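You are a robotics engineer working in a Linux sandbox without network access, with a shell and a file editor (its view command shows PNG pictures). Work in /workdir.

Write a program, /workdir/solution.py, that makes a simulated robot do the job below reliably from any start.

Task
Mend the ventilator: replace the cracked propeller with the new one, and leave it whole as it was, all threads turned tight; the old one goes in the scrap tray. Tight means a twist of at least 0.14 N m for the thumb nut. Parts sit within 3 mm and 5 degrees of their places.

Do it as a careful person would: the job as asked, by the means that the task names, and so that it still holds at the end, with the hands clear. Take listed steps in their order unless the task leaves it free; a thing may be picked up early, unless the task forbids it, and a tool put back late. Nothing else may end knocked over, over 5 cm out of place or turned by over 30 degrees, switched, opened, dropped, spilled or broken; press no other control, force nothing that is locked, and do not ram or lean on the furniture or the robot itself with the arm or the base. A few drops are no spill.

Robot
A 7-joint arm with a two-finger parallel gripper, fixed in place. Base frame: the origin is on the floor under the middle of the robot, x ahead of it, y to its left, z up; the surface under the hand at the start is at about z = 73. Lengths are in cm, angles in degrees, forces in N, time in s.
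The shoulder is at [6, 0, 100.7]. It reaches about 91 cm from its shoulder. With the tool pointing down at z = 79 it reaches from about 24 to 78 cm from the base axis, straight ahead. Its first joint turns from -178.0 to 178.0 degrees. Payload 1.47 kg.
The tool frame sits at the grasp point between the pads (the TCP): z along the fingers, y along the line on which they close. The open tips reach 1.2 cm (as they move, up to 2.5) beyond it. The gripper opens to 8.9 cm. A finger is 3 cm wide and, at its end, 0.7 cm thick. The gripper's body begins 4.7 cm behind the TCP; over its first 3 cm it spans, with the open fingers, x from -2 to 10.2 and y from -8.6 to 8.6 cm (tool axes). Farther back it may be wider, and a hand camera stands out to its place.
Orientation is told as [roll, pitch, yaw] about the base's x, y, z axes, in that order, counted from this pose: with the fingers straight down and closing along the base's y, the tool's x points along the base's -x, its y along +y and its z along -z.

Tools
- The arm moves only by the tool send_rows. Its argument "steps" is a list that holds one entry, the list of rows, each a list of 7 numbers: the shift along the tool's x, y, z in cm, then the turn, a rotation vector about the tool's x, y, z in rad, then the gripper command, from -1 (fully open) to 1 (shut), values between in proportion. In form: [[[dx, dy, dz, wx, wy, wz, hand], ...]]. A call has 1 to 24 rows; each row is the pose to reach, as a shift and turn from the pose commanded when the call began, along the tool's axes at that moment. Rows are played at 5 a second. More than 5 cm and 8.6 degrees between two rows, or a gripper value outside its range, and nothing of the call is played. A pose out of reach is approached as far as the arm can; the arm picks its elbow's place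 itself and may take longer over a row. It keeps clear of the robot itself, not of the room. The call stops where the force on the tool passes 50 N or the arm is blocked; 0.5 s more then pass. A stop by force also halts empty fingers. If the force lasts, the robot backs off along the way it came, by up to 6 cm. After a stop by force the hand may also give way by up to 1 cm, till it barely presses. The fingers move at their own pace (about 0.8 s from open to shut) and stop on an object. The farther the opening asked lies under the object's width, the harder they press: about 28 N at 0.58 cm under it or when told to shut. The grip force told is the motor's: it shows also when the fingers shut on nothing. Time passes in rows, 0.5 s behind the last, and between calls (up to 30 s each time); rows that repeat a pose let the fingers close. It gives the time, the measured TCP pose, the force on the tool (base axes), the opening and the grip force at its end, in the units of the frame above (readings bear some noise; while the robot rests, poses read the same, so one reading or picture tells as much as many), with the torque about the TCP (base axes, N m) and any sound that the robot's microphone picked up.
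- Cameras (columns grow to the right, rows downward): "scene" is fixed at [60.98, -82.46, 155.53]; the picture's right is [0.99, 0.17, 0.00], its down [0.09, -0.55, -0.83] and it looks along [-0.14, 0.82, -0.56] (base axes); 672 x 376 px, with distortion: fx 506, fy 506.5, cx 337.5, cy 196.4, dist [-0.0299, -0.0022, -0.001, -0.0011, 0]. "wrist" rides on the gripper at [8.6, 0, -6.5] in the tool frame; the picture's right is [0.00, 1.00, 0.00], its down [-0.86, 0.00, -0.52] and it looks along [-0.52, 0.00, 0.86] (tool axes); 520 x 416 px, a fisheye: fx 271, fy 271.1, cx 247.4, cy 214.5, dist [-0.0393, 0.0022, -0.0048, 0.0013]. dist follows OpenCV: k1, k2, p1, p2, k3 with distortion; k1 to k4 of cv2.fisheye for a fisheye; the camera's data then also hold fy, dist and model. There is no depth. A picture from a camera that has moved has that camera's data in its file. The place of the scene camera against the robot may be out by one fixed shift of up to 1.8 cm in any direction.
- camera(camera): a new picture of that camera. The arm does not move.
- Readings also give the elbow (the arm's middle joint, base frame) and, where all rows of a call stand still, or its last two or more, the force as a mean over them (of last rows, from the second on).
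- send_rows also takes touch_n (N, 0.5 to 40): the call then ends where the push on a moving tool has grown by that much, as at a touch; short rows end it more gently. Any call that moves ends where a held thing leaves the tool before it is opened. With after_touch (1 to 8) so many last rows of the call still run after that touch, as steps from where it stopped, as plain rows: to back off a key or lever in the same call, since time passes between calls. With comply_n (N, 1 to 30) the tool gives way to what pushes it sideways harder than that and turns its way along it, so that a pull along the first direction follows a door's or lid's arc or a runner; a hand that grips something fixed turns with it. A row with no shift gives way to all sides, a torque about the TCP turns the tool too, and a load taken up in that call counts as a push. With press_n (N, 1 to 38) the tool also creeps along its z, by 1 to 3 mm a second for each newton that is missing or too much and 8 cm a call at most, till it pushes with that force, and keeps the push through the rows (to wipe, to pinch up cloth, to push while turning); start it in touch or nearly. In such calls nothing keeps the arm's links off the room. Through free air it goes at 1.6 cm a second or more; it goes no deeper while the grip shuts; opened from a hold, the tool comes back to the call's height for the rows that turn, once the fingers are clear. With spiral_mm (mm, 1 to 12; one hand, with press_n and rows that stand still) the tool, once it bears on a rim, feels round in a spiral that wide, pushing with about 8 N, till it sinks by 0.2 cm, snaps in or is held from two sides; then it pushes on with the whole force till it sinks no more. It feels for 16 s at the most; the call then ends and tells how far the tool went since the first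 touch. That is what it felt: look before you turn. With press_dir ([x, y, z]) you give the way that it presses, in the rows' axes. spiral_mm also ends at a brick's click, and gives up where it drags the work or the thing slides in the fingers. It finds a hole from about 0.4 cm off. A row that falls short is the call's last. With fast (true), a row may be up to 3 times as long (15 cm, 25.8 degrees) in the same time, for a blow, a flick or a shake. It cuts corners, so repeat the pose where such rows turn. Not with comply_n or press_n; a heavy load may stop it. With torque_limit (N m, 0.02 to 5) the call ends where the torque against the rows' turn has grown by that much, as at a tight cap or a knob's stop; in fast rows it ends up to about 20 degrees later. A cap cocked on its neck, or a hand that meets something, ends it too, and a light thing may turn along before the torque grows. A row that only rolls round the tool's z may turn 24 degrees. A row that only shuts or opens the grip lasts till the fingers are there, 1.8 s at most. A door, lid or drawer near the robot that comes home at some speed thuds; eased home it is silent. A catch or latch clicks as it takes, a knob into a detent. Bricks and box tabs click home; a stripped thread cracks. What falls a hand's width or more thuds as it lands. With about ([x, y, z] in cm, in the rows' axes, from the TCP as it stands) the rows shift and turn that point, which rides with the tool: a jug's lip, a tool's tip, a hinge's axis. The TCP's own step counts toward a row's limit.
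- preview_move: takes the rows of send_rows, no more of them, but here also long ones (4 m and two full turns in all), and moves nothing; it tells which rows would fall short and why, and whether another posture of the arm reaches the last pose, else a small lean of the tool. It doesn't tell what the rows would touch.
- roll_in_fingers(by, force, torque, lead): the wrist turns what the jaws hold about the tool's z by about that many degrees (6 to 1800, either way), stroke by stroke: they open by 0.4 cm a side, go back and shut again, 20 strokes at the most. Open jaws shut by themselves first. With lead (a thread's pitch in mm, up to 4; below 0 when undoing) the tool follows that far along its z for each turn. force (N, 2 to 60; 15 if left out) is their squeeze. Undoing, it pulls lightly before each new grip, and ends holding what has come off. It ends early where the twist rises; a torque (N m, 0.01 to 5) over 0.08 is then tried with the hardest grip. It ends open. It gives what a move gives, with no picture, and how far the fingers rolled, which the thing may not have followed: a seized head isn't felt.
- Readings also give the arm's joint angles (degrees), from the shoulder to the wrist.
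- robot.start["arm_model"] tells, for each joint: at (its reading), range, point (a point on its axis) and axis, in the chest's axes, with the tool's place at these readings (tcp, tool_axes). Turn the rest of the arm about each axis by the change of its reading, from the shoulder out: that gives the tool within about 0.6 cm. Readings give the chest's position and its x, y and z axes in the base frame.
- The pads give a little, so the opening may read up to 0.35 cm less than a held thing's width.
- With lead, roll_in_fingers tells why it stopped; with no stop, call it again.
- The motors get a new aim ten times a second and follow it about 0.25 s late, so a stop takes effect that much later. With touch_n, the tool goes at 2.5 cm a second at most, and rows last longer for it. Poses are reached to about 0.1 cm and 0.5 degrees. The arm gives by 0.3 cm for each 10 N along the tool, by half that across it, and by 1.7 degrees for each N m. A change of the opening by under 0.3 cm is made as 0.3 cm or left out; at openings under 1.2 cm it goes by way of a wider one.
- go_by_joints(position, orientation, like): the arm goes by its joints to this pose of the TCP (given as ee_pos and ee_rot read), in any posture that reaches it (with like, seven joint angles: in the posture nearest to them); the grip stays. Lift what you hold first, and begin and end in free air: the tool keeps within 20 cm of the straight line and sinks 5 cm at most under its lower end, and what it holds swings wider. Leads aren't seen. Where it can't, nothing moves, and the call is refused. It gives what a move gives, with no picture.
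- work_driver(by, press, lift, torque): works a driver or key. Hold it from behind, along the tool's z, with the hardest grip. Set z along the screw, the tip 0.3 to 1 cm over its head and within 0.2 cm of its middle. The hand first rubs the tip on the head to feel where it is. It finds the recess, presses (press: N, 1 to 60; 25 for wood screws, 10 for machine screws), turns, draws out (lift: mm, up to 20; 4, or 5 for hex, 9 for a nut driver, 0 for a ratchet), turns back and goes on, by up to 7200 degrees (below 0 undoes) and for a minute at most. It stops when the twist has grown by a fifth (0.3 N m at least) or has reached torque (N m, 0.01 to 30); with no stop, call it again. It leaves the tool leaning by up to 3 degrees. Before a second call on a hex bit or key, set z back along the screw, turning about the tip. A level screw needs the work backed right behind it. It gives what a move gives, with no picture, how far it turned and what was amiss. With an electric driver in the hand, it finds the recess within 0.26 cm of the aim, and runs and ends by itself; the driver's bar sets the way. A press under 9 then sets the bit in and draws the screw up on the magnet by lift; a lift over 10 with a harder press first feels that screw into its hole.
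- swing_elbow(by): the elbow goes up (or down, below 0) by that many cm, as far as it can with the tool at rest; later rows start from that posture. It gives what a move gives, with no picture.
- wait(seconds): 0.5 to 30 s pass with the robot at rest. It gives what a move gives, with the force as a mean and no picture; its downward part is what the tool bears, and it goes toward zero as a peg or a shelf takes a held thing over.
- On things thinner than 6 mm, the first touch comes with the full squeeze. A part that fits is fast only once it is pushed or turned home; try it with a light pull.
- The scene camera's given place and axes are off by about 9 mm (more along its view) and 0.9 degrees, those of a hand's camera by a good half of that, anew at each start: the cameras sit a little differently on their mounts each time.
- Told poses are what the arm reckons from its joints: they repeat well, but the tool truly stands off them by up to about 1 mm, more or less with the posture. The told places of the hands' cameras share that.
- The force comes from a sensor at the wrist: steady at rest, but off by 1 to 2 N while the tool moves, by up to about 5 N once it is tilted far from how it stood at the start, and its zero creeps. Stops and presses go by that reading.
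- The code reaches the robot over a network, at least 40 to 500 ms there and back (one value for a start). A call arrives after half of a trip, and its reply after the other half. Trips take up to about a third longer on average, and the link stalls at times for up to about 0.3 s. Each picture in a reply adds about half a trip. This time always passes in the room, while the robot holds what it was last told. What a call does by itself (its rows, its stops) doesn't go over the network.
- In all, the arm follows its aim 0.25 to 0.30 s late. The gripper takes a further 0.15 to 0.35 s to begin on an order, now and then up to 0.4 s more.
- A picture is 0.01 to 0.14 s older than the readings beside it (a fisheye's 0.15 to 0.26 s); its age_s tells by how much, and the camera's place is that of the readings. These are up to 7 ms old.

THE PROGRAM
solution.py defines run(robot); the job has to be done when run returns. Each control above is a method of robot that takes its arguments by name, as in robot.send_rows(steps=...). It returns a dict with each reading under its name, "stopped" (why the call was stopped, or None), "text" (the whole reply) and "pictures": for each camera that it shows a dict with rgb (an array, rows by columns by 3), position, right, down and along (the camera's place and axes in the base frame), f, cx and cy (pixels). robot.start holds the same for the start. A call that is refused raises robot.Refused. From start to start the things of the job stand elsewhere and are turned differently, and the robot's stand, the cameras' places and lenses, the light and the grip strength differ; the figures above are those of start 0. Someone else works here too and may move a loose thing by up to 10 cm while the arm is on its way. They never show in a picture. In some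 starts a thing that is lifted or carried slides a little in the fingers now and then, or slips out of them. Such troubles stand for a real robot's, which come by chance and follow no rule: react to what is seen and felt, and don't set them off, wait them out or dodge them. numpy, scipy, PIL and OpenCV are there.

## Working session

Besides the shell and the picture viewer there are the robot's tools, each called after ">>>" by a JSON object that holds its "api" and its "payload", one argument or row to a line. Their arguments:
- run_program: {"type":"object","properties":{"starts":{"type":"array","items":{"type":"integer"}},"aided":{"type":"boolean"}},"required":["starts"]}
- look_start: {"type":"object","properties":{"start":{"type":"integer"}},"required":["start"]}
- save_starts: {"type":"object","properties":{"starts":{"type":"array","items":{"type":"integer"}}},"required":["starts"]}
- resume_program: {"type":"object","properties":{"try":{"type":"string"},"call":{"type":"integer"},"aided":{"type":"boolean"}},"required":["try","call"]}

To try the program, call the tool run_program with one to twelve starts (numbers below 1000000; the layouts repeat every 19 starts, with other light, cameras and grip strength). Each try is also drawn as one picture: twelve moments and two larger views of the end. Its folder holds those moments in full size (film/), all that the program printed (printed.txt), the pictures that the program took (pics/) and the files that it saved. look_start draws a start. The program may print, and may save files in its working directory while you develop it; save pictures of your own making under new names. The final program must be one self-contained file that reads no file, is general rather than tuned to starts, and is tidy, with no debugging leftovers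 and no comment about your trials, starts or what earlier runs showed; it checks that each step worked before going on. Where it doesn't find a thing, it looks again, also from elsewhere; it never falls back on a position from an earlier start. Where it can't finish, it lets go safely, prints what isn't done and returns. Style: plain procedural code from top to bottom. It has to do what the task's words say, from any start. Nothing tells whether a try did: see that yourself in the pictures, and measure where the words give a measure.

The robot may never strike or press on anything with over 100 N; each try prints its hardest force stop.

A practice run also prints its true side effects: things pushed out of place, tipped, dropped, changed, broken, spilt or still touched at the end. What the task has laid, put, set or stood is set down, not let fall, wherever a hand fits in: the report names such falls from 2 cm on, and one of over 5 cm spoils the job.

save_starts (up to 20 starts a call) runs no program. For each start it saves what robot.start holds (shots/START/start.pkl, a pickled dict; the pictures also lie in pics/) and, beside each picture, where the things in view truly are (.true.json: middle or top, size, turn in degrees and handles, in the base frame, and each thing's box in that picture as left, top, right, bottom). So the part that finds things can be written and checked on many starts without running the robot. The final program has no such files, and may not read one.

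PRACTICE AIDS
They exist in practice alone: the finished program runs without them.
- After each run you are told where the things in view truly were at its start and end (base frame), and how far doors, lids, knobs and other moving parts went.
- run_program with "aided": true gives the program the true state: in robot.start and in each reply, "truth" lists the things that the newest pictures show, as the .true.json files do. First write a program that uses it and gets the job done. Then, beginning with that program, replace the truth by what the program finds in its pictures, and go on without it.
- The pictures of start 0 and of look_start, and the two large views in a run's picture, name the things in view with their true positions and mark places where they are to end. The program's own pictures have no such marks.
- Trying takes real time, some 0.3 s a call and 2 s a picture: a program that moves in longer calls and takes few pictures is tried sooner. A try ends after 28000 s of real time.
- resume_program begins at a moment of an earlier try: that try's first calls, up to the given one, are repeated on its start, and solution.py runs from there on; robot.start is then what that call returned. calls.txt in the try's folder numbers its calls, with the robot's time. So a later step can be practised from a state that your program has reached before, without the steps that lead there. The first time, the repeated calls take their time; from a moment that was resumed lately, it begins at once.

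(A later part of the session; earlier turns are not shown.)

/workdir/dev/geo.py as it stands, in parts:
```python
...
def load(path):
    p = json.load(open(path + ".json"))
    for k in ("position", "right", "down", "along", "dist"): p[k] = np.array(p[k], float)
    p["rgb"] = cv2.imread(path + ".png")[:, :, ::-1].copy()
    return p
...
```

>>> {"api": "run_program", "payload": {
  "starts": [0,1,2,3,4,5,6,7,8,9],
  "aided": true
}}

```text
start 0: the program ran to its end; ended at 36 s after 23 calls; force stops 0; side effects: none; picture: runs/012_start0/film.png
truly, at the start (base frame, cm): ventilator middle [51.2, 29.4, 79.6], turned -76.0 degrees; new propeller middle [70.1, 5.3, 74.6], turned 91.0 degrees; thumb nut middle [51.2, 29.4, 86.1], turned -76.0 degrees; wire guard middle [51.2, 29.4, 87.5], turned -76.0 degrees; cracked propeller middle [51.2, 29.4, 83.4], turned -76.0 degrees; scrap top [28.0, 53.3, 73.4], turned -55.0 degrees
truly, at the end (base frame, cm): ventilator middle [51.2, 29.4, 79.6], turned -76.0 degrees; new propeller middle [70.1, 5.3, 74.6], turned 91.0 degrees; thumb nut middle [51.2, 29.4, 86.1], turned -76.0 degrees; wire guard middle [51.2, 29.4, 87.5], turned -76.0 degrees; cracked propeller middle [51.2, 29.4, 83.4], turned -76.0 degrees; scrap top [28.0, 53.3, 73.4], turned -55.0 degrees; scrap tray middle [28.0, 53.3, 74.2], turned -55.0 degrees; ventilator leaflet middle [63.0, 57.8, 86.3], turned -54.0 degrees
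[35.6, 54.3, -46.7, 78.1, 40.8, 64.9, -100.7]

start 1: the program ran to its end; ended at 29 s after 23 calls; force stops 0; side effects: none; picture: runs/012_start1/film.png
truly, at the start (base frame, cm): ventilator middle [50.2, 24.9, 79.6], turned -47.0 degrees; new propeller middle [76.8, 13.0, 74.6], turned -132.0 degrees; thumb nut middle [50.2, 24.9, 86.1], turned -47.0 degrees; wire guard middle [50.2, 24.9, 87.5], turned -47.0 degrees; cracked propeller middle [50.2, 24.9, 83.4], turned -47.0 degrees; scrap top [25.2, 43.2, 73.4], turned -42.0 degrees; scrap tray middle [25.2, 43.2, 74.2], turned -42.0 degrees
truly, at the end (base frame, cm): ventilator middle [50.2, 24.9, 79.6], turned -47.0 degrees; new propeller middle [76.8, 13.0, 74.6], turned -132.0 degrees; thumb nut middle [50.2, 24.9, 86.1], turned -47.0 degrees; wire guard middle [50.2, 24.9, 87.5], turned -47.0 degrees; cracked propeller middle [50.2, 24.9, 83.4], turned -47.0 degrees; scrap top [25.2, 43.2, 73.4], turned -42.0 degrees; scrap tray middle [25.2, 43.2, 74.2], turned -42.0 degrees; ventilator leaflet middle [62.0, 51.5, 86.3], turned -62.0 degrees
[21.1, 62.7, -24.1, 49.6, 22.7, 71.3, -88.5]

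start 2: the program ran to its end; ended at 36 s after 23 calls; force stops 0; side effects: none; picture: runs/012_start2/film.png
truly, at the start (base frame, cm): ventilator middle [43.2, 28.9, 79.6], turned -49.0 degrees; new propeller middle [68.7, 15.2, 74.6], turned -94.0 degrees; thumb nut middle [43.2, 28.9, 86.1], turned -49.0 degrees; wire guard middle [43.2, 28.9, 87.5], turned -49.0 degrees; cracked propeller middle [43.2, 28.9, 83.4], turned -49.0 degrees; scrap top [20.0, 43.8, 73.4], turned -52.0 degrees
truly, at the end (base frame, cm): ventilator middle [43.2, 28.9, 79.6], turned -49.0 degrees; new propeller middle [68.7, 15.2, 74.6], turned -94.0 degrees; thumb nut middle [43.2, 28.9, 86.1], turned -49.0 degrees; wire guard middle [43.2, 28.9, 87.5], turned -49.0 degrees; cracked propeller middle [43.2, 28.9, 83.4], turned -49.0 degrees; scrap top [20.0, 43.8, 73.4], turned -52.0 degrees; scrap tray middle [20.0, 43.8, 74.2], turned -52.0 degrees; ventilator leaflet middle [56.6, 57.9, 86.3], turned -64.0 degrees
[44.4, 54.8, -47.2, 77.4, 41.4, 65.6, -101.1]

start 3: the program ran to its end; ended at 30 s after 26 calls; force stops 0; side effects: none; picture: runs/012_start3/film.png
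truly, at the start (base frame, cm): ventilator middle [53.8, 32.5, 79.6], turned -40.0 degrees; new propeller middle [66.9, 12.0, 74.6], turned 20.0 degrees; thumb nut middle [53.8, 32.5, 86.1], turned -40.0 degrees; wire guard middle [53.8, 32.5, 87.5], turned -40.0 degrees; cracked propeller middle [53.8, 32.5, 83.4], turned -40.0 degrees; scrap top [32.5, 49.3, 73.4], turned -12.0 degrees
truly, at the end (base frame, cm): ventilator middle [53.8, 32.5, 79.6], turned -40.0 degrees; new propeller middle [66.9, 12.0, 74.6], turned 20.0 degrees; thumb nut middle [53.8, 32.5, 86.1], turned -40.0 degrees; wire guard middle [53.8, 32.5, 87.5], turned -40.0 degrees; cracked propeller middle [53.8, 32.5, 83.4], turned -40.0 degrees; scrap top [32.5, 49.3, 73.4], turned -12.0 degrees; scrap tray middle [32.5, 49.3, 74.2], turned -12.0 degrees; ventilator leaflet middle [72.6, 52.1, 86.3], turned -52.0 degrees
[159.4, -48.3, -136.7, 86.2, -36.1, 60.2, -59.3]

start 4: the program ran to its end; ended at 27 s after 23 calls; force stops 0; side effects: none; picture: runs/012_start4/film.png
truly, at the start (base frame, cm): ventilator middle [47.6, 36.7, 79.6], turned -71.0 degrees; new propeller middle [68.0, 16.3, 74.6], turned 124.0 degrees; thumb nut middle [47.6, 36.7, 86.1], turned -71.0 degrees; wire guard middle [47.6, 36.7, 87.5], turned -71.0 degrees; cracked propeller middle [47.6, 36.7, 83.4], turned -71.0 degrees; scrap top [23.9, 50.0, 73.4], turned -52.0 degrees
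truly, at the end (base frame, cm): ventilator middle [47.6, 36.7, 79.6], turned -71.0 degrees; new propeller middle [68.0, 16.3, 74.6], turned 124.0 degrees; thumb nut middle [47.6, 36.7, 86.1], turned -71.0 degrees; wire guard middle [47.6, 36.7, 87.5], turned -71.0 degrees; cracked propeller middle [47.6, 36.7, 83.4], turned -71.0 degrees; scrap top [23.9, 50.0, 73.4], turned -52.0 degrees; scrap tray middle [23.9, 50.0, 74.2], turned -52.0 degrees
[46.0, 53.8, -46.9, 79.0, 40.9, 64.6, -101.5]

start 5: the program ran to its end; ended at 37 s after 23 calls; force stops 0; side effects: none; picture: runs/012_start5/film.png
truly, at the start (base frame, cm): ventilator middle [58.1, 41.6, 79.6], turned -47.0 degrees; new propeller middle [66.8, 8.7, 74.6], turned -34.0 degrees; thumb nut middle [58.1, 41.6, 86.1], turned -47.0 degrees; wire guard middle [58.1, 41.6, 87.5], turned -47.0 degrees; cracked propeller middle [58.1, 41.6, 83.4], turned -47.0 degrees; scrap top [28.5, 47.6, 73.4], turned -31.0 degrees; scrap tray middle [28.5, 47.6, 74.2], turned -31.0 degrees
truly, at the end (base frame, cm): ventilator middle [58.1, 41.6, 79.6], turned -47.0 degrees; new propeller middle [66.8, 8.7, 74.6], turned -34.0 degrees; thumb nut middle [58.1, 41.6, 86.1], turned -47.0 degrees; wire guard middle [58.1, 41.6, 87.5], turned -47.0 degrees; cracked propeller middle [58.1, 41.6, 83.4], turned -47.0 degrees; scrap top [28.5, 47.6, 73.4], turned -31.0 degrees; scrap tray middle [28.5, 47.6, 74.2], turned -31.0 degrees
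[39.0, 45.8, -40.8, 88.7, 33.5, 58.4, -99.5]

start 6: the program ran to its end; ended at 35 s after 23 calls; force stops 0; side effects: none; picture: runs/012_start6/film.png
truly, at the start (base frame, cm): ventilator middle [52.8, 39.4, 79.6], turned -41.0 degrees; new propeller middle [67.0, 20.1, 74.6], turned -141.0 degrees; thumb nut middle [52.8, 39.4, 86.1], turned -41.0 degrees; wire guard middle [52.8, 39.4, 87.5], turned -41.0 degrees; cracked propeller middle [52.8, 39.4, 83.4], turned -41.0 degrees; scrap top [30.5, 59.9, 73.4], turned -55.0 degrees; scrap tray middle [30.5, 59.9, 74.2], turned -55.0 degrees
truly, at the end (base frame, cm): ventilator middle [52.8, 39.4, 79.6], turned -41.0 degrees; new propeller middle [67.0, 20.1, 74.6], turned -141.0 degrees; thumb nut middle [52.8, 39.4, 86.1], turned -41.0 degrees; wire guard middle [52.8, 39.4, 87.5], turned -41.0 degrees; cracked propeller middle [52.8, 39.4, 83.4], turned -41.0 degrees; scrap top [30.5, 59.9, 73.4], turned -55.0 degrees; scrap tray middle [30.5, 59.9, 74.2], turned -55.0 degrees; ventilator leaflet middle [67.6, 62.3, 86.3], turned -54.0 degrees
[42.3, 48.9, -34.5, 79.8, 29.6, 60.4, -95.6]

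start 7: the program ran to its end; ended at 32 s after 23 calls; force stops 0; side effects: none; picture: runs/012_start7/film.png
truly, at the start (base frame, cm): ventilator middle [46.3, 33.2, 79.6], turned -46.0 degrees; new propeller middle [55.4, 7.8, 74.6], turned -171.0 degrees; thumb nut middle [46.3, 33.2, 86.1], turned -46.0 degrees; wire guard middle [46.3, 33.2, 87.5], turned -46.0 degrees; cracked propeller middle [46.3, 33.2, 83.4], turned -46.0 degrees; scrap top [25.7, 47.9, 73.4], turned -23.0 degrees
truly, at the end (base frame, cm): ventilator middle [46.3, 33.2, 79.6], turned -46.0 degrees; new propeller middle [48.9, 8.8, 74.6], turned -173.0 degrees; thumb nut middle [46.3, 33.2, 86.1], turned -46.0 degrees; wire guard middle [46.3, 33.2, 87.5], turned -46.0 degrees; cracked propeller middle [46.3, 33.2, 83.4], turned -46.0 degrees; scrap top [25.7, 47.9, 73.4], turned -23.0 degrees; scrap tray middle [25.7, 47.9, 74.2], turned -23.0 degrees; ventilator leaflet middle [63.3, 57.1, 86.3], turned -37.0 degrees
[60.2, 30.9, -54.4, 119.1, 34.7, 47.3, -104.1]

start 8: the program ran to its end; ended at 36 s after 23 calls; force stops 0; side effects: none; picture: runs/012_start8/film.png
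truly, at the start (base frame, cm): ventilator middle [55.9, 41.4, 79.6], turned -43.0 degrees; new propeller middle [69.3, 18.6, 74.6], turned -164.0 degrees; thumb nut middle [55.9, 41.4, 86.1], turned -43.0 degrees; wire guard middle [55.9, 41.4, 87.5], turned -43.0 degrees; cracked propeller middle [55.9, 41.4, 83.4], turned -43.0 degrees; scrap top [32.1, 53.1, 73.4], turned -58.0 degrees
truly, at the end (base frame, cm): ventilator middle [55.9, 41.4, 79.6], turned -43.0 degrees; new propeller middle [69.3, 18.6, 74.6], turned -164.0 degrees; thumb nut middle [55.9, 41.4, 86.1], turned -43.0 degrees; wire guard middle [55.9, 41.4, 87.5], turned -43.0 degrees; cracked propeller middle [55.9, 41.4, 83.4], turned -43.0 degrees; scrap top [32.1, 53.1, 73.4], turned -58.0 degrees; scrap tray middle [32.1, 53.1, 74.2], turned -58.0 degrees; ventilator leaflet middle [73.1, 64.8, 86.3], turned -46.0 degrees
[39.7, 53.3, -36.7, 72.8, 32.6, 63.9, -96.3]

start 9: the program ran to its end; ended at 32 s after 23 calls; force stops 0; side effects: none; picture: runs/012_start9/film.png
truly, at the start (base frame, cm): ventilator middle [46.9, 45.2, 79.6], turned -57.0 degrees; new propeller middle [66.4, 21.3, 74.6], turned -170.0 degrees; thumb nut middle [46.9, 45.2, 86.1], turned -57.0 degrees; wire guard middle [46.9, 45.2, 87.5], turned -57.0 degrees; cracked propeller middle [46.9, 45.2, 83.4], turned -57.0 degrees; scrap top [17.6, 57.9, 73.4], turned -67.0 degrees; scrap tray middle [17.6, 57.9, 74.2], turned -67.0 degrees
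truly, at the end (base frame, cm): ventilator middle [46.9, 45.2, 79.6], turned -57.0 degrees; new propeller middle [66.4, 21.3, 74.6], turned -170.0 degrees; thumb nut middle [46.9, 45.2, 86.1], turned -57.0 degrees; wire guard middle [46.9, 45.2, 87.5], turned -57.0 degrees; cracked propeller middle [46.9, 45.2, 83.4], turned -57.0 degrees; scrap top [17.6, 57.9, 73.4], turned -67.0 degrees; scrap tray middle [17.6, 57.9, 74.2], turned -67.0 degrees; ventilator leaflet middle [54.6, 72.3, 86.3], turned -50.0 degrees
[44.5, 49.3, -36.1, 79.8, 30.7, 61.0, -96.5]
```

```bash
cd /workdir; ls runs; ls runs/012*
```

```text
002_start0
003_start0
004_start0
005_start0
006_start0
007_start0
008_start0
009_start0
010_start0
011_start0
012_start0
012_start1
012_start2
012_start3
012_start4
012_start5
012_start6
012_start7
012_start8
012_start9
runs/012_start0:
calls.txt
film
film.png
log.pkl
pics
printed.txt
solution.py

runs/012_start1:
calls.txt
film
film.png
log.pkl
pics
printed.txt
solution.py

runs/012_start2:
calls.txt
film
film.png
log.pkl
pics
printed.txt
solution.py

runs/012_start3:
calls.txt
film
film.png
log.pkl
pics
printed.txt
solution.py

runs/012_start4:
calls.txt
film
film.png
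log.pkl
pics
printed.txt
solution.py

runs/012_start5:
calls.txt
film
film.png
log.pkl
pics
printed.txt
solution.py

runs/012_start6:
calls.txt
film
film.png
log.pkl
pics
printed.txt
solution.py

runs/012_start7:
calls.txt
film
film.png
log.pkl
pics
printed.txt
solution.py

runs/012_start8:
calls.txt
film
film.png
log.pkl
pics
printed.txt
solution.py

runs/012_start9:
calls.txt
film
film.png
log.pkl
pics
printed.txt
solution.py
```

>>> {"api": "run_program", "payload": {
  "starts": [10,11,12,13,14,15,16,17,18],
  "aided": true
}}

```text
start 10: the program ran to its end; ended at 27 s after 23 calls; force stops 0; side effects: none; picture: runs/013_start10/film.png
truly, at the start (base frame, cm): ventilator middle [45.2, 29.0, 79.6], turned -48.0 degrees; new propeller middle [64.5, 12.4, 74.6], turned 80.0 degrees; thumb nut middle [45.2, 29.0, 86.1], turned -48.0 degrees; wire guard middle [45.2, 29.0, 87.5], turned -48.0 degrees; cracked propeller middle [45.2, 29.0, 83.4], turned -48.0 degrees; scrap top [23.3, 44.7, 73.4], turned -27.0 degrees; scrap tray middle [23.3, 44.7, 74.2], turned -27.0 degrees
truly, at the end (base frame, cm): ventilator middle [45.2, 29.0, 79.6], turned -48.0 degrees; new propeller middle [64.5, 12.4, 74.6], turned 80.0 degrees; thumb nut middle [45.2, 29.0, 86.1], turned -48.0 degrees; wire guard middle [45.2, 29.0, 87.5], turned -48.0 degrees; cracked propeller middle [45.2, 29.0, 83.4], turned -48.0 degrees; scrap top [23.3, 44.7, 73.4], turned -27.0 degrees; scrap tray middle [23.3, 44.7, 74.2], turned -27.0 degrees
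[39.9, 40.2, -34.4, 94.4, 26.7, 53.8, -96.2]

start 11: the program ran to its end; ended at 30 s after 23 calls; force stops 0; side effects: none; picture: runs/013_start11/film.png
truly, at the start (base frame, cm): ventilator middle [44.5, 49.6, 79.6], turned -46.0 degrees; new propeller middle [69.0, 28.2, 74.6], turned 47.0 degrees; thumb nut middle [44.5, 49.6, 86.1], turned -46.0 degrees; wire guard middle [44.5, 49.6, 87.5], turned -46.0 degrees; cracked propeller middle [44.5, 49.6, 83.4], turned -46.0 degrees; scrap top [23.0, 67.3, 73.4], turned -15.0 degrees
truly, at the end (base frame, cm): ventilator middle [44.5, 49.6, 79.6], turned -46.0 degrees; new propeller middle [69.0, 28.2, 74.6], turned 47.0 degrees; thumb nut middle [44.5, 49.6, 86.1], turned -46.0 degrees; wire guard middle [44.5, 49.6, 87.5], turned -46.0 degrees; cracked propeller middle [44.5, 49.6, 83.4], turned -46.0 degrees; scrap top [23.0, 67.3, 73.4], turned -15.0 degrees; scrap tray middle [23.0, 67.3, 74.2], turned -15.0 degrees
[42.8, 60.6, -35.9, 58.6, 32.8, 69.5, -93.4]

start 12: the program ran to its end; ended at 32 s after 26 calls; force stops 0; side effects: none; picture: runs/013_start12/film.png
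truly, at the start (base frame, cm): ventilator middle [44.2, 35.0, 79.6], turned -40.0 degrees; new propeller middle [60.1, 13.1, 74.6], turned 92.0 degrees; thumb nut middle [44.2, 35.0, 86.1], turned -40.0 degrees; wire guard middle [44.2, 35.0, 87.5], turned -40.0 degrees; cracked propeller middle [44.2, 35.0, 83.4], turned -40.0 degrees; scrap top [25.5, 52.1, 73.4], turned -47.0 degrees; seal ring middle [80.6, 1.4, 73.5], turned -135.0 degrees
truly, at the end (base frame, cm): ventilator middle [44.2, 35.0, 79.6], turned -40.0 degrees; new propeller middle [60.1, 13.1, 74.6], turned 92.0 degrees; thumb nut middle [44.2, 35.0, 86.1], turned -40.0 degrees; wire guard middle [44.2, 35.0, 87.5], turned -40.0 degrees; cracked propeller middle [44.2, 35.0, 83.4], turned -40.0 degrees; scrap top [25.5, 52.1, 73.4], turned -47.0 degrees; scrap tray middle [25.5, 52.1, 74.2], turned -47.0 degrees; ventilator leaflet middle [55.8, 59.9, 86.3], turned -38.0 degrees
[155.8, -35.8, -136.7, 105.8, -31.5, 50.7, -59.0]

start 13: the program ran to its end; ended at 29 s after 23 calls; force stops 0; side effects: none; picture: runs/013_start13/film.png
truly, at the start (base frame, cm): ventilator middle [41.8, 44.5, 79.6], turned -43.0 degrees; new propeller middle [59.4, 26.8, 74.6], turned 75.0 degrees; thumb nut middle [41.8, 44.5, 86.1], turned -43.0 degrees; wire guard middle [41.8, 44.5, 87.5], turned -43.0 degrees; cracked propeller middle [41.8, 44.5, 83.4], turned -43.0 degrees; scrap top [24.4, 64.1, 73.4], turned -66.0 degrees
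truly, at the end (base frame, cm): ventilator middle [41.8, 44.5, 79.6], turned -43.0 degrees; new propeller middle [59.4, 26.8, 74.6], turned 75.0 degrees; thumb nut middle [41.8, 44.5, 86.1], turned -43.0 degrees; wire guard middle [41.8, 44.5, 87.5], turned -43.0 degrees; cracked propeller middle [41.8, 44.5, 83.4], turned -43.0 degrees; scrap top [24.4, 64.1, 73.4], turned -66.0 degrees; scrap tray middle [24.4, 64.1, 74.2], turned -66.0 degrees; ventilator leaflet middle [63.4, 70.5, 86.3], turned -37.0 degrees
[54.1, 39.9, -33.8, 94.5, 26.4, 53.7, -96.2]

start 14: the program ran to its end; ended at 33 s after 23 calls; force stops 0; side effects: none; picture: runs/013_start14/film.png
truly, at the start (base frame, cm): ventilator middle [46.6, 31.3, 79.6], turned -24.0 degrees; new propeller middle [68.4, 6.8, 74.6], turned -139.0 degrees; thumb nut middle [46.6, 31.3, 86.1], turned -24.0 degrees; wire guard middle [46.6, 31.3, 87.5], turned -24.0 degrees; cracked propeller middle [46.6, 31.3, 83.4], turned -24.0 degrees; scrap top [29.1, 54.5, 73.4], turned -49.0 degrees
truly, at the end (base frame, cm): ventilator middle [46.6, 31.3, 79.6], turned -24.0 degrees; new propeller middle [68.4, 6.8, 74.6], turned -139.0 degrees; thumb nut middle [46.6, 31.3, 86.1], turned -24.0 degrees; wire guard middle [46.6, 31.3, 87.5], turned -24.0 degrees; cracked propeller middle [46.6, 31.3, 83.4], turned -24.0 degrees; scrap top [29.1, 54.5, 73.4], turned -49.0 degrees; scrap tray middle [29.1, 54.5, 74.2], turned -49.0 degrees; ventilator leaflet middle [63.5, 59.5, 86.3], turned -30.0 degrees
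[39.6, 51.3, -47.2, 83.9, 40.1, 62.6, -101.6]

start 15: the program ran to its end; ended at 29 s after 23 calls; force stops 0; side effects: none; picture: runs/013_start15/film.png
truly, at the start (base frame, cm): ventilator middle [43.9, 36.0, 79.6], turned -46.0 degrees; new propeller middle [55.3, 11.1, 74.6], turned -117.0 degrees; thumb nut middle [43.9, 36.0, 86.1], turned -46.0 degrees; wire guard middle [43.9, 36.0, 87.5], turned -46.0 degrees; cracked propeller middle [43.9, 36.0, 83.4], turned -46.0 degrees; scrap top [21.9, 46.7, 73.4], turned -48.0 degrees
truly, at the end (base frame, cm): ventilator middle [43.9, 36.0, 79.6], turned -46.0 degrees; new propeller middle [55.3, 11.1, 74.6], turned -117.0 degrees; thumb nut middle [43.9, 36.0, 86.1], turned -46.0 degrees; wire guard middle [43.9, 36.0, 87.5], turned -46.0 degrees; cracked propeller middle [43.9, 36.0, 83.4], turned -46.0 degrees; scrap top [21.9, 46.7, 73.4], turned -48.0 degrees; scrap tray middle [21.9, 46.7, 74.2], turned -48.0 degrees
[62.7, 31.4, -53.4, 118.0, 34.6, 47.4, -103.5]

start 16: the program ran to its end; ended at 26 s after 23 calls; force stops 0; side effects: none; picture: runs/013_start16/film.png
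truly, at the start (base frame, cm): ventilator middle [38.5, 39.5, 79.6], turned -57.0 degrees; new propeller middle [52.3, 19.0, 74.6], turned 126.0 degrees; thumb nut middle [38.5, 39.5, 86.1], turned -57.0 degrees; wire guard middle [38.5, 39.5, 87.5], turned -57.0 degrees; cracked propeller middle [38.5, 39.5, 83.4], turned -57.0 degrees; scrap top [22.9, 61.0, 73.4], turned -46.0 degrees
truly, at the end (base frame, cm): ventilator middle [38.5, 39.5, 79.6], turned -57.0 degrees; new propeller middle [52.3, 19.0, 74.6], turned 126.0 degrees; thumb nut middle [38.5, 39.5, 86.1], turned -57.0 degrees; wire guard middle [38.5, 39.5, 87.5], turned -57.0 degrees; cracked propeller middle [38.5, 39.5, 83.4], turned -57.0 degrees; scrap top [22.9, 61.0, 73.4], turned -46.0 degrees; scrap tray middle [22.9, 61.0, 74.2], turned -46.0 degrees; ventilator leaflet middle [61.3, 59.1, 86.3], turned -57.0 degrees
[68.7, 27.9, -48.9, 119.5, 29.7, 45.4, -100.8]

start 17: the program ran to its end; ended at 31 s after 23 calls; force stops 0; side effects: none; picture: runs/013_start17/film.png
truly, at the start (base frame, cm): ventilator middle [52.3, 51.3, 79.6], turned -31.0 degrees; new propeller middle [74.7, 34.3, 74.6], turned 88.0 degrees; thumb nut middle [52.3, 51.3, 86.1], turned -31.0 degrees; wire guard middle [52.3, 51.3, 87.5], turned -31.0 degrees; cracked propeller middle [52.3, 51.3, 83.4], turned -31.0 degrees; scrap top [23.4, 57.9, 73.4], turned -52.0 degrees; scrap tray middle [23.4, 57.9, 74.2], turned -52.0 degrees
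truly, at the end (base frame, cm): ventilator middle [52.3, 51.3, 79.6], turned -31.0 degrees; new propeller middle [74.7, 34.3, 74.6], turned 88.0 degrees; thumb nut middle [52.3, 51.3, 86.1], turned -31.0 degrees; wire guard middle [52.3, 51.3, 87.5], turned -31.0 degrees; cracked propeller middle [52.3, 51.3, 83.4], turned -31.0 degrees; scrap top [23.4, 57.9, 73.4], turned -52.0 degrees; scrap tray middle [23.4, 57.9, 74.2], turned -52.0 degrees
[42.1, 65.3, -36.2, 49.1, 34.1, 73.8, -92.0]

start 18: the program ran to its end; ended at 35 s after 23 calls; force stops 0; side effects: none; picture: runs/013_start18/film.png
truly, at the start (base frame, cm): ventilator middle [54.2, 47.9, 79.6], turned -33.0 degrees; new propeller middle [69.1, 24.6, 74.6], turned 38.0 degrees; thumb nut middle [54.2, 47.9, 86.1], turned -33.0 degrees; wire guard middle [54.2, 47.9, 87.5], turned -33.0 degrees; cracked propeller middle [54.2, 47.9, 83.4], turned -33.0 degrees; scrap top [28.3, 58.9, 73.4], turned -64.0 degrees
truly, at the end (base frame, cm): ventilator middle [54.2, 47.9, 79.6], turned -33.0 degrees; new propeller middle [69.1, 24.6, 74.6], turned 38.0 degrees; thumb nut middle [54.2, 47.9, 86.1], turned -33.0 degrees; wire guard middle [54.2, 47.9, 87.5], turned -33.0 degrees; cracked propeller middle [54.2, 47.9, 83.4], turned -33.0 degrees; scrap top [28.3, 58.9, 73.4], turned -64.0 degrees; scrap tray middle [28.3, 58.9, 74.2], turned -64.0 degrees; ventilator leaflet middle [66.7, 73.4, 86.3], turned -49.0 degrees
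[47.6, 62.4, -49.2, 63.8, 44.9, 71.7, -99.2]
```

```bash
cd /workdir; cat > dev/data.py <<'EOF'
import pickle, glob, numpy as np, cv2
def logs(*pats):
    out = {}
    for pat in pats:
        for d in glob.glob(f"/workdir/runs/{pat}_start*"):
            try: out[int(d.split("start")[1])] = pickle.load(open(d + "/log.pkl", "rb"))
            except FileNotFoundError: pass
    return dict(sorted(out.items()))
def T(l, name):
    for t in l["truth"]:
        if t["name"] == name: return t
def sheet(tiles, cols, path="/workdir/pics/a.png", sc=1.0):
    tiles = [cv2.resize(t, None, fx=sc, fy=sc, interpolation=cv2.INTER_AREA if sc < 1 else cv2.INTER_CUBIC) for t in tiles]
    while len(tiles) % cols: tiles.append(tiles[0] * 0)
    cv2.imwrite(path, np.vstack([np.hstack(tiles[i:i + cols]) for i in range(0, len(tiles), cols)])[:, :, ::-1])
def label(im, s):
    im = np.ascontiguousarray(im); cv2.putText(im, str(s), (5, 20), 0, 0.7, (0, 255, 0), 2); return im
EOF
python3 - <<'EOF'
import sys; sys.path.insert(0,'/workdir/dev')
from data import *
L=logs('012','013')
for s,l in L.items():
    c=[tuple(T(x,'new propeller')['centre'][:2]) if T(x,'new propeller') else None for x in l]
    if len(set(c)-{None})>1: print(s,c)
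t=[label(L[s][i]['pic']['rgb'].copy(),f'{s} {i}') for s in (17,13) for i in (0,1,3,4,5,6,8,9)]
sheet(t,4,sc=0.85)
EOF
```

```text
7 [(55.4, 7.8), (55.4, 7.8), (55.4, 7.8), (48.9, 8.8), (48.9, 8.8), (48.9, 8.8), (48.9, 8.8), (48.9, 8.8), (48.9, 8.8), (48.9, 8.8), (48.9, 8.8)]
```

View /workdir/pics/a.png

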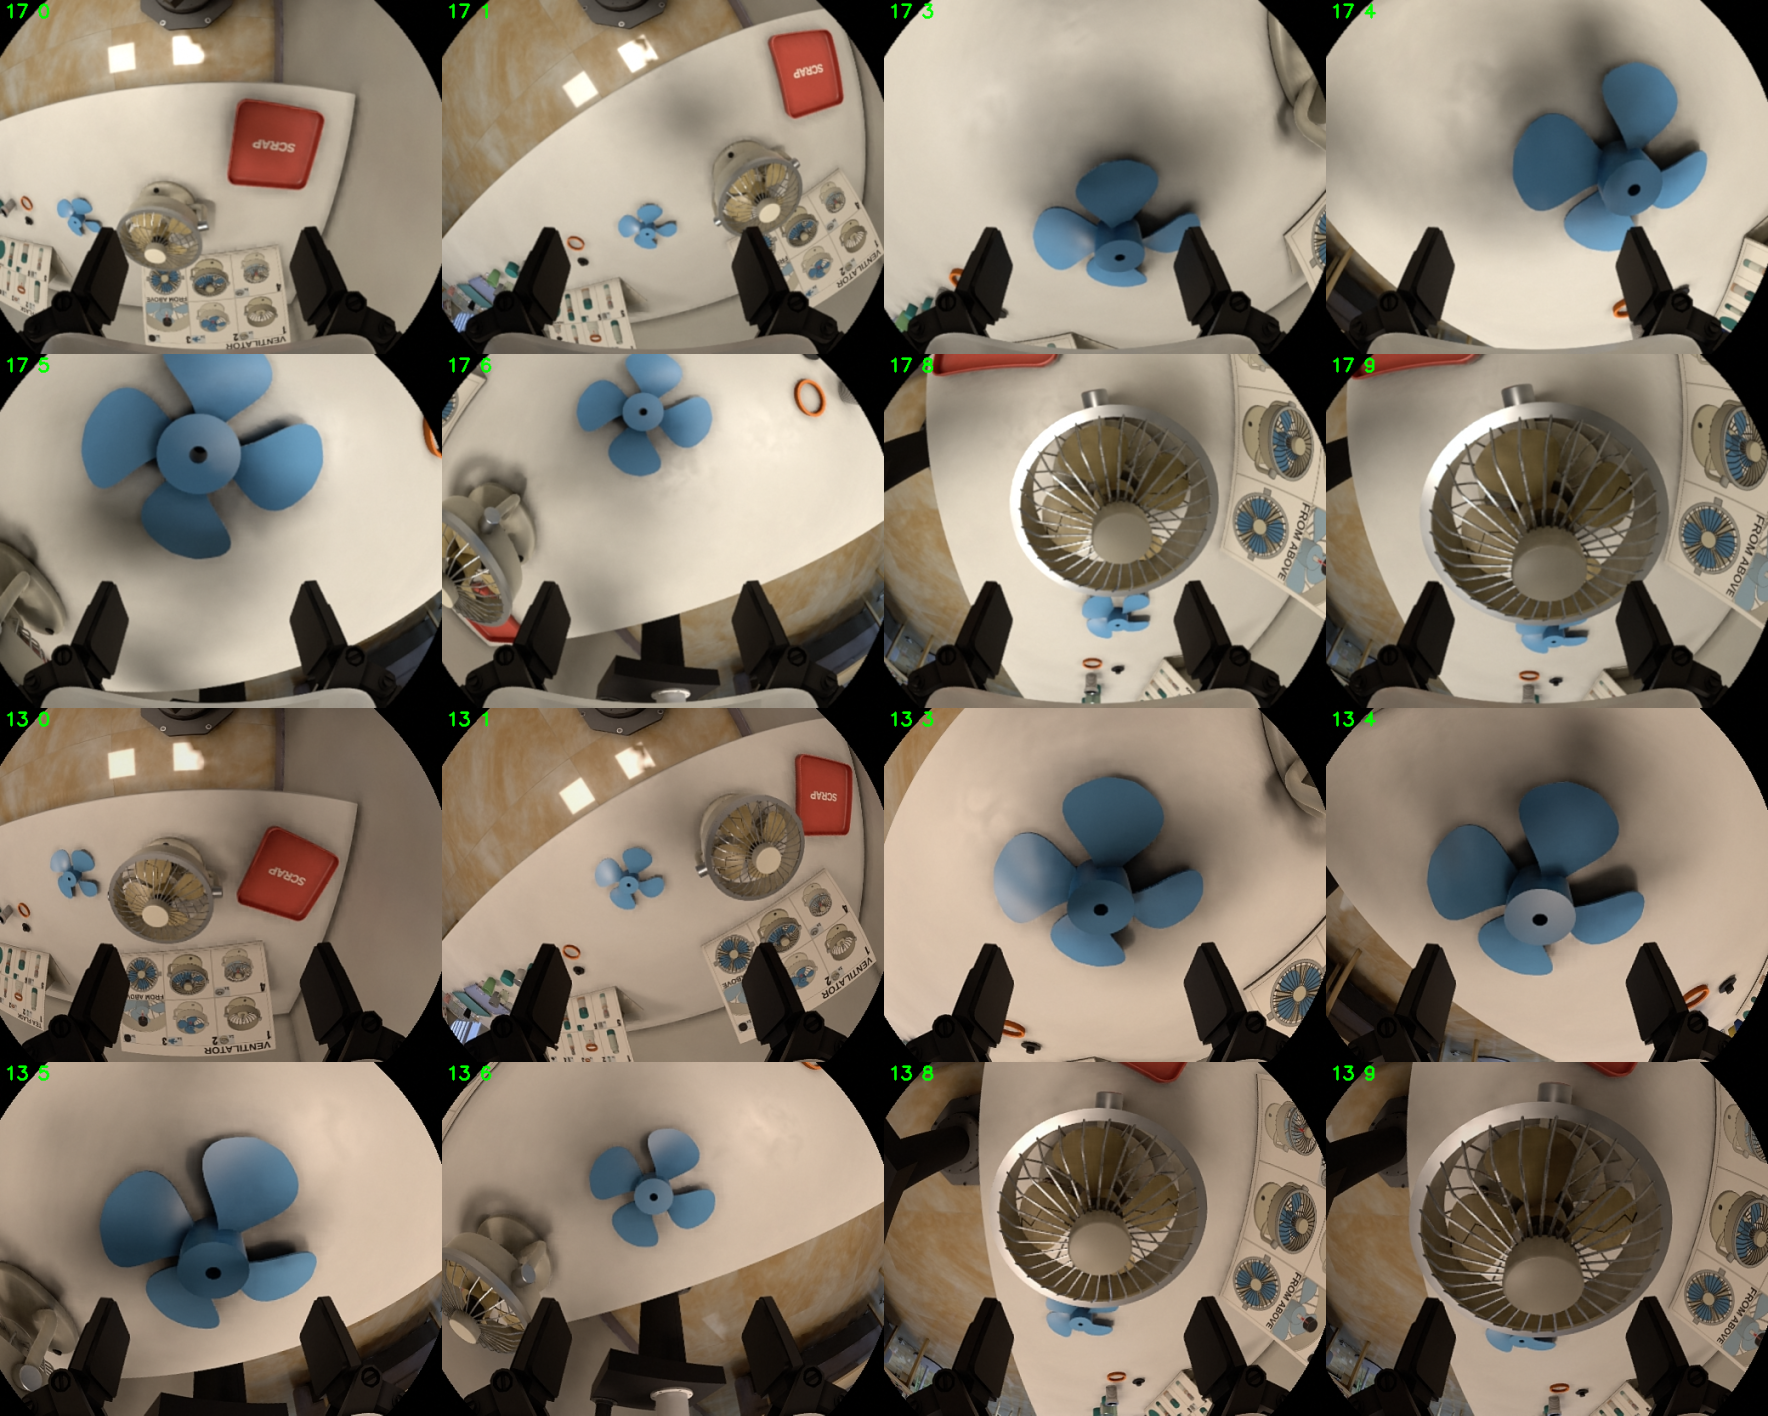

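```bash
cd /workdir; cat > dev/vis.py <<'EOF'
import numpy as np, cv2
from scipy.optimize import least_squares
from scipy.spatial.transform import Rotation as Rot
TABLE = 73.0
def view_of(pic, mount=np.zeros(6)):
    axes = np.array([pic["right"], pic["down"], pic["along"]], float)
    v = {k: pic[k] for k in ("f", "fy", "cx", "cy", "dist", "model")}
    v["position"] = pic["position"] + mount[:3] @ axes
    v["axes"] = Rot.from_rotvec(mount[3:]).as_matrix() @ axes
    return v
def developed(pic, mount=np.zeros(6)):
    v = view_of(pic, mount)
    rgb = pic["rgb"].astype(np.float32)
    flat = rgb[::3, ::3].reshape(-1, 3); light = flat.sum(1)
    white = np.median(flat[light > np.percentile(light, 60)], 0)
    v["image"] = rgb / white
    return v
def project(v, points):
    c = (np.asarray(points, float) - v["position"]) @ v["axes"].T
    k = v["dist"]
    if v["model"] == "fisheye":
        r = np.hypot(c[..., 0], c[..., 1]) + 1e-12; t = np.minimum(np.arctan2(r, c[..., 2]), 1.4); t2 = t * t
        s = t * (1 + t2 * (k[0] + t2 * (k[1] + t2 * (k[2] + t2 * k[3])))) / r
        x, y = c[..., 0] * s, c[..., 1] * s
    else:
        depth = np.maximum(c[..., 2], 1e-3)
        a, b = c[..., 0] / depth, c[..., 1] / depth; r2 = np.minimum(a * a + b * b, 2.0)
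        s = 1 + r2 * (k[0] + r2 * (k[1] + r2 * k[4]))
        x = a * s + 2 * k[2] * a * b + k[3] * (r2 + 2 * a * a); y = b * s + k[2] * (r2 + 2 * b * b) + 2 * k[3] * a * b
    return np.stack([x * v["f"] + v["cx"], y * v["fy"] + v["cy"]], -1)
def sample(image, uv):
    uv = uv.astype(np.float32)
    return cv2.remap(image, uv[..., 0], uv[..., 1], cv2.INTER_LINEAR)
def grid(centre, half, res):
    g = np.arange(-round(half / res), round(half / res) + 1) * res
    X, Y = np.meshgrid(centre[0] + g, centre[1] + g)
    return np.stack([X, Y], -1)
def top_view(v, xy, z, image=None):
    return sample(v["image"] if image is None else image, project(v, np.dstack([xy, np.full(xy.shape[:2], z)])))
def disc(radius, res, inner=-1):
    g = np.arange(-int(radius / res + 1), int(radius / res + 1) + 1) * res
    r = np.hypot(*np.meshgrid(g, g)); k = ((r <= radius) & (r > inner)).astype(np.float32)
    return k / k.sum()
def mean_in(image, radius, res, inner=-1):
    return cv2.filter2D(image.astype(np.float32), -1, disc(radius, res, inner), borderType=cv2.BORDER_CONSTANT)
def is_blue(im): return (im[..., 2] - im[..., 0]) > 0.16 * (im[..., 2] + im[..., 0]) + 0.02
def is_red(im): return (im[..., 0] - im[..., 1]) > 0.25 * (im[..., 0] + im[..., 1]) + 0.03
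def find_bore(v, guess, z, half=4.0):
    res = 0.05
    xy = grid(guess, half + 1.2, res); top = top_view(v, xy, z); light = top[..., 1:].mean(2)
    inner, outer = mean_in(light, 0.3, res), mean_in(light, 0.9, res, 0.55)
    score = (1 - inner / (outer + 0.02)) * mean_in(is_blue(top) | (light > 1.5 * inner) & (top[..., 2] > top[..., 0]), 1.1, res, 0.6) ** 4
    i = np.unravel_index(score.argmax(), score.shape)
    if score[i] < 0.3: return None, score[i]
    centre = xy[i]
    for _ in range(3):
        xy = grid(centre, 0.7, 0.025); light = top_view(v, xy, z)[..., 1:].mean(2)
        r = np.linalg.norm(xy - centre, axis=2)
        rim = (r > 0.55) & (r < 0.7)
        plane = np.dstack([xy - centre, np.ones_like(r)])
        light = light / (plane @ np.linalg.lstsq(plane[rim], light[rim], rcond=None)[0])
        floor = np.percentile(light[r < 0.3], 80)
        weight = np.clip(((1 - light) / (1 - floor) - 0.3) / 0.4, 0, 1) * (r < 0.62)
        centre = (xy * weight[..., None]).sum((0, 1)) / weight.sum()
    return np.append(centre, z), score[i]
def solve_mount(sights, point):
    def residuals(q):
        p = np.append(q[6:], point[2])
        return np.concatenate([(project(view_of(pic, q[:6]), p) - uv) / 0.25 for pic, uv in sights] + [q[:3] / 0.35, q[3:6] / 0.006])
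    fit = least_squares(residuals, np.append(np.zeros(6), point[:2]), x_scale=[1, 1, 1, .02, .02, .02, 1, 1])
    return fit.x[:6], fit.x[6:], np.abs(fit.fun[:-6]).max() * 0.25
EOF
cat > dev/t1.py <<'EOF'
import sys; sys.path.insert(0,'/workdir/dev')
from data import *; from vis import *
np.set_printoptions(precision=2, suppress=True, linewidth=200)
L=logs('012','013'); M={}
for s,l in L.items():
    sights=[]; sc=[]
    for x in l[2+(s==7):8]:
        v=developed(x['pic']); t=np.array(T(x,'new propeller')['centre'])
        b,q=find_bore(v,t[:2]+[1,-1],76.2); sc.append(q)
        if b is not None: sights.append((x['pic'],project(v,b)))
    m,p,res=solve_mount(sights,np.append(t[:2],76.2)); M[s]=m
    print(s,np.array(sc),m[:3],np.degrees(m[3:]),p-t[:2],round(res,2), x['pic']['cx'],x['pic']['cy'])
pickle.dump(M,open('/workdir/dev/mounts.pkl','wb'))
EOF
python3 dev/t1.py
```

```text
0 [0.81 0.94 0.96 0.93 0.87 0.86] [ 0.    0.1  -0.72] [-0.48 -0.07 -0.04] [-0.05 -0.07] 0.28 247.4 214.5
1 [0.82 0.95 0.3  0.91 0.83 0.87] [-0.07  2.68  5.57] [-9.4  -1.18  5.26] [-1.06  0.25] 21.03 247.4 214.5
2 [0.88 0.97 0.97 0.95 0.91 0.94] [ 0.05 -0.63  0.44] [0.14 0.31 0.21] [0.06 0.04] 0.22 247.4 214.5
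3 [0.92 0.96 0.92 0.95 0.92 0.94] [-0.01  0.53 -0.19] [-0.15 -0.34 -0.19] [0.08 0.1 ] 0.6 247.4 214.5
4 [0.89 0.95 0.95 0.94 0.89 0.93] [-0.05 -0.14 -0.51] [-0.52 -0.38 -0.23] [ 0.02 -0.11] 1.0 247.4 214.5
5 [0.87 0.96 0.97 0.93 0.86 0.89] [ 0.47 -0.07 -0.17] [-0.14 -0.28 -0.09] [-0.05  0.07] 0.15 247.4 214.5
6 [0.86 0.96 0.94 0.94 0.89 0.91] [ 0.36 -0.08  0.76] [ 0.62 -0.36 -0.18] [0.1  0.08] 0.32 247.4 214.5
7 [0.89 0.95 0.88 0.85 0.92] [-0.19  0.02  0.54] [ 0.62 -0.22 -0.16] [-0.09  0.11] 0.22 247.4 214.5
8 [0.86 0.96 0.39 0.95 0.88 0.44] [-0.16 -0.4  -1.77] [ 1.61 -0.17  0.68] [-0.35  0.55] 28.86 247.4 214.5
9 [0.8  0.94 0.4  0.96 0.84 0.84] [ 0.21  1.42 -2.05] [-2.18  0.23  0.15] [-0.19  0.45] 28.4 247.4 214.5
10 [0.93 0.96 0.97 0.96 0.95 0.97] [ 0.56 -0.14  0.49] [ 0.58 -0.31 -0.12] [-0.09  0.06] 0.55 247.4 214.5
11 [0.86 0.95 0.34 0.96 0.87 0.39] [0.34 1.7  0.85] [-2.63 -0.67  0.27] [-0.55  0.37] 25.04 247.4 214.5
12 [0.86 0.96 0.91 0.94 0.89 0.9 ] [-0.06 -0.03  0.63] [ 0.25 -0.06 -0.08] [0.07 0.11] 0.33 247.4 214.5
13 [0.9  0.96 0.48 0.96 0.94 0.96] [ 0.65 -0.1  -3.36] [1.41 1.64 3.11] [-0.71  0.22] 25.42 247.4 214.5
14 [0.9  0.95 0.96 0.95 0.93 0.94] [-0.33  0.24  0.02] [ 0.23 -0.18 -0.15] [-0.04  0.12] 0.4 247.4 214.5
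15 [0.86 0.93 0.42 0.92 0.86 0.88] [-0.02  0.84 -0.77] [-0.42 -0.73 -0.46] [-0.02  0.09] 0.33 247.4 214.5
16 [0.86 0.94 0.39 0.95 0.9  0.9 ] [-0.24  0.03  0.3 ] [ 0.31 -0.05 -0.1 ] [0.09 0.04] 1.11 247.4 214.5
17 [0.77 0.92 0.94 0.86 0.9  0.88] [ 0.13  0.14 -0.07] [-0.23  0.06 -0.26] [0.  0.1] 0.49 247.4 214.5
18 [0.86 0.95 0.43 0.96 0.88 0.75] [ 0.15  0.89 -1.92] [-1.35  0.36  1.6 ] [-0.49  0.27] 28.78 247.4 214.5
```

```bash
cd /workdir; python3 - <<'EOF'
import re
s=open('dev/vis.py').read()
a=s.index("    inner, outer = mean_in(light, 0.3"); b=s.index("    i = np.unravel_index(score.argmax()")
s=s[:a]+"""    around = cv2.erode(cv2.GaussianBlur(light, (0, 0), 2), (disc(0.95, res, 0.7) > 0).astype(np.uint8))
    score = (around - mean_in(light, 0.28, res)) / (around + 0.05) * (np.linalg.norm(xy - guess[:2], axis=2) < half)
"""+s[b:]
open('dev/vis.py','w').write(s)
EOF
python3 dev/t1.py
cat > dev/t2.py <<'EOF'
import sys; sys.path.insert(0,'/workdir/dev')
from data import *; from vis import *
L=logs('012','013'); M=pickle.load(open('/workdir/dev/mounts.pkl','rb'))
def rz_map(items, rs, zs):
    acc=np.zeros((len(zs),len(rs))); a=np.arange(120)*2*np.pi/120
    for v,c in items:
        im=np.log(v['image']+0.05)
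        gx=cv2.Sobel(im,-1,1,0)/8; gy=cv2.Sobel(im,-1,0,1)/8
        for i,z in enumerate(zs):
            P=np.stack([c[0]+rs[:,None]*np.cos(a),c[1]+rs[:,None]*np.sin(a),np.full((len(rs),120),z)],-1)
            uv=project(v,P); t=np.roll(uv,-1,1)-np.roll(uv,1,1); t/=np.linalg.norm(t,axis=-1,keepdims=True)
            g=np.linalg.norm(sample(gx,uv)*t[...,1:]-sample(gy,uv)*t[...,:1],axis=-1)
            acc[i]+=np.sqrt(np.minimum(g,0.15)).mean(1)
    return acc/len(items)
def peaks(acc,rs,zs,n=5):
    from scipy.ndimage import maximum_filter
    pk=np.argwhere(acc==maximum_filter(acc,7)); pk=sorted(pk,key=lambda p:-acc[tuple(p)])[:n]
    print([(round(float(rs[j]),2),round(float(zs[i]),2),round(float(acc[i,j]),3)) for i,j in pk])
if __name__=='__main__':
    items=[(developed(l[i]['pic'],M[s]),T(l[i],'wire guard')['centre']) for s,l in L.items() for i in (8,9)]
    tiles=[]
    for rs,zs in ((np.arange(7.6,9.6,0.02),np.arange(84.8,87.6,0.04)),(np.arange(1.2,3.2,0.02),np.arange(87.4,90.2,0.04))):
        acc=rz_map(items,rs,zs); peaks(acc,rs,zs)
        tiles.append(cv2.applyColorMap(cv2.normalize(acc[::-1],None,0,255,cv2.NORM_MINMAX).astype(np.uint8),cv2.COLORMAP_JET)[:70,:100,::-1])
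    sheet(tiles,2,sc=5)
EOF
python3 dev/t2.py
```

```text
0 [0.76 0.86 0.89 0.84 0.82 0.82] [ 0.    0.1  -0.72] [-0.48 -0.07 -0.04] [-0.05 -0.07] 0.28 247.4 214.5
1 [0.75 0.87 0.91 0.83 0.76 0.81] [-0.27  0.32 -0.47] [ 0.23 -0.32  0.25] [0.03 0.06] 0.36 247.4 214.5
2 [0.82 0.86 0.9  0.85 0.86 0.89] [ 0.05 -0.63  0.44] [0.14 0.31 0.21] [0.06 0.04] 0.22 247.4 214.5
3 [0.86 0.87 0.91 0.83 0.86 0.88] [-0.01  0.53 -0.19] [-0.15 -0.34 -0.19] [0.08 0.1 ] 0.6 247.4 214.5
4 [0.83 0.84 0.89 0.84 0.83 0.88] [-0.05 -0.14 -0.51] [-0.52 -0.38 -0.23] [ 0.02 -0.11] 1.0 247.4 214.5
5 [0.82 0.88 0.89 0.83 0.81 0.83] [ 0.47 -0.07 -0.17] [-0.14 -0.28 -0.09] [-0.05  0.07] 0.15 247.4 214.5
6 [0.8  0.85 0.89 0.84 0.83 0.85] [ 0.36 -0.08  0.76] [ 0.62 -0.36 -0.18] [0.1  0.08] 0.32 247.4 214.5
7 [0.77 0.82 0.79 0.8  0.86] [-0.19  0.02  0.54] [ 0.62 -0.22 -0.16] [-0.09  0.11] 0.22 247.4 214.5
8 [0.8  0.86 0.9  0.84 0.83 0.86] [-0.2  -0.63  0.37] [ 0.27 -0.09 -0.09] [-0.01 -0.05] 0.36 247.4 214.5
9 [0.75 0.8  0.9  0.84 0.79 0.79] [0.09 0.14 0.33] [-0.15 -0.06 -0.03] [ 0.07 -0.  ] 0.55 247.4 214.5
10 [0.86 0.87 0.9  0.85 0.88 0.9 ] [ 0.56 -0.14  0.49] [ 0.58 -0.31 -0.12] [-0.09  0.06] 0.55 247.4 214.5
11 [0.81 0.82 0.91 0.81 0.81 0.86] [0.27 0.45 0.13] [-0.42 -0.21 -0.09] [-0.05 -0.04] 0.58 247.4 214.5
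12 [0.8  0.87 0.89 0.82 0.84 0.85] [-0.06 -0.03  0.63] [ 0.25 -0.06 -0.08] [0.07 0.11] 0.33 247.4 214.5
13 [0.83 0.83 0.91 0.85 0.87 0.89] [-0.27 -0.14  0.84] [ 0.29 -0.18 -0.11] [ 0.03 -0.01] 0.52 247.4 214.5
14 [0.82 0.86 0.89 0.86 0.88 0.88] [-0.33  0.24  0.02] [ 0.23 -0.18 -0.15] [-0.04  0.12] 0.4 247.4 214.5
15 [0.8  0.84 0.88 0.83 0.81 0.83] [-0.02  0.84 -0.77] [-0.42 -0.73 -0.46] [-0.02  0.09] 0.33 247.4 214.5
16 [0.79 0.83 0.89 0.84 0.83 0.84] [-0.24  0.03  0.3 ] [ 0.31 -0.05 -0.1 ] [0.09 0.04] 1.12 247.4 214.5
17 [0.7  0.84 0.85 0.75 0.83 0.81] [ 0.13  0.14 -0.07] [-0.23  0.06 -0.26] [0.  0.1] 0.49 247.4 214.5
18 [0.8  0.82 0.91 0.84 0.83 0.85] [-0.25 -0.18  0.72] [ 0.25 -0.45 -0.32] [-0.05 -0.11] 0.39 247.4 214.5
[(8.2, 86.36, 0.304), (9.32, 86.24, 0.255), (9.24, 86.32, 0.254), (9.46, 84.92, 0.238), (8.04, 87.36, 0.223)]
[(2.12, 89.72, 0.322), (2.6, 89.2, 0.271), (2.72, 89.04, 0.271), (3.16, 90.16, 0.23), (2.28, 87.96, 0.219)]
```

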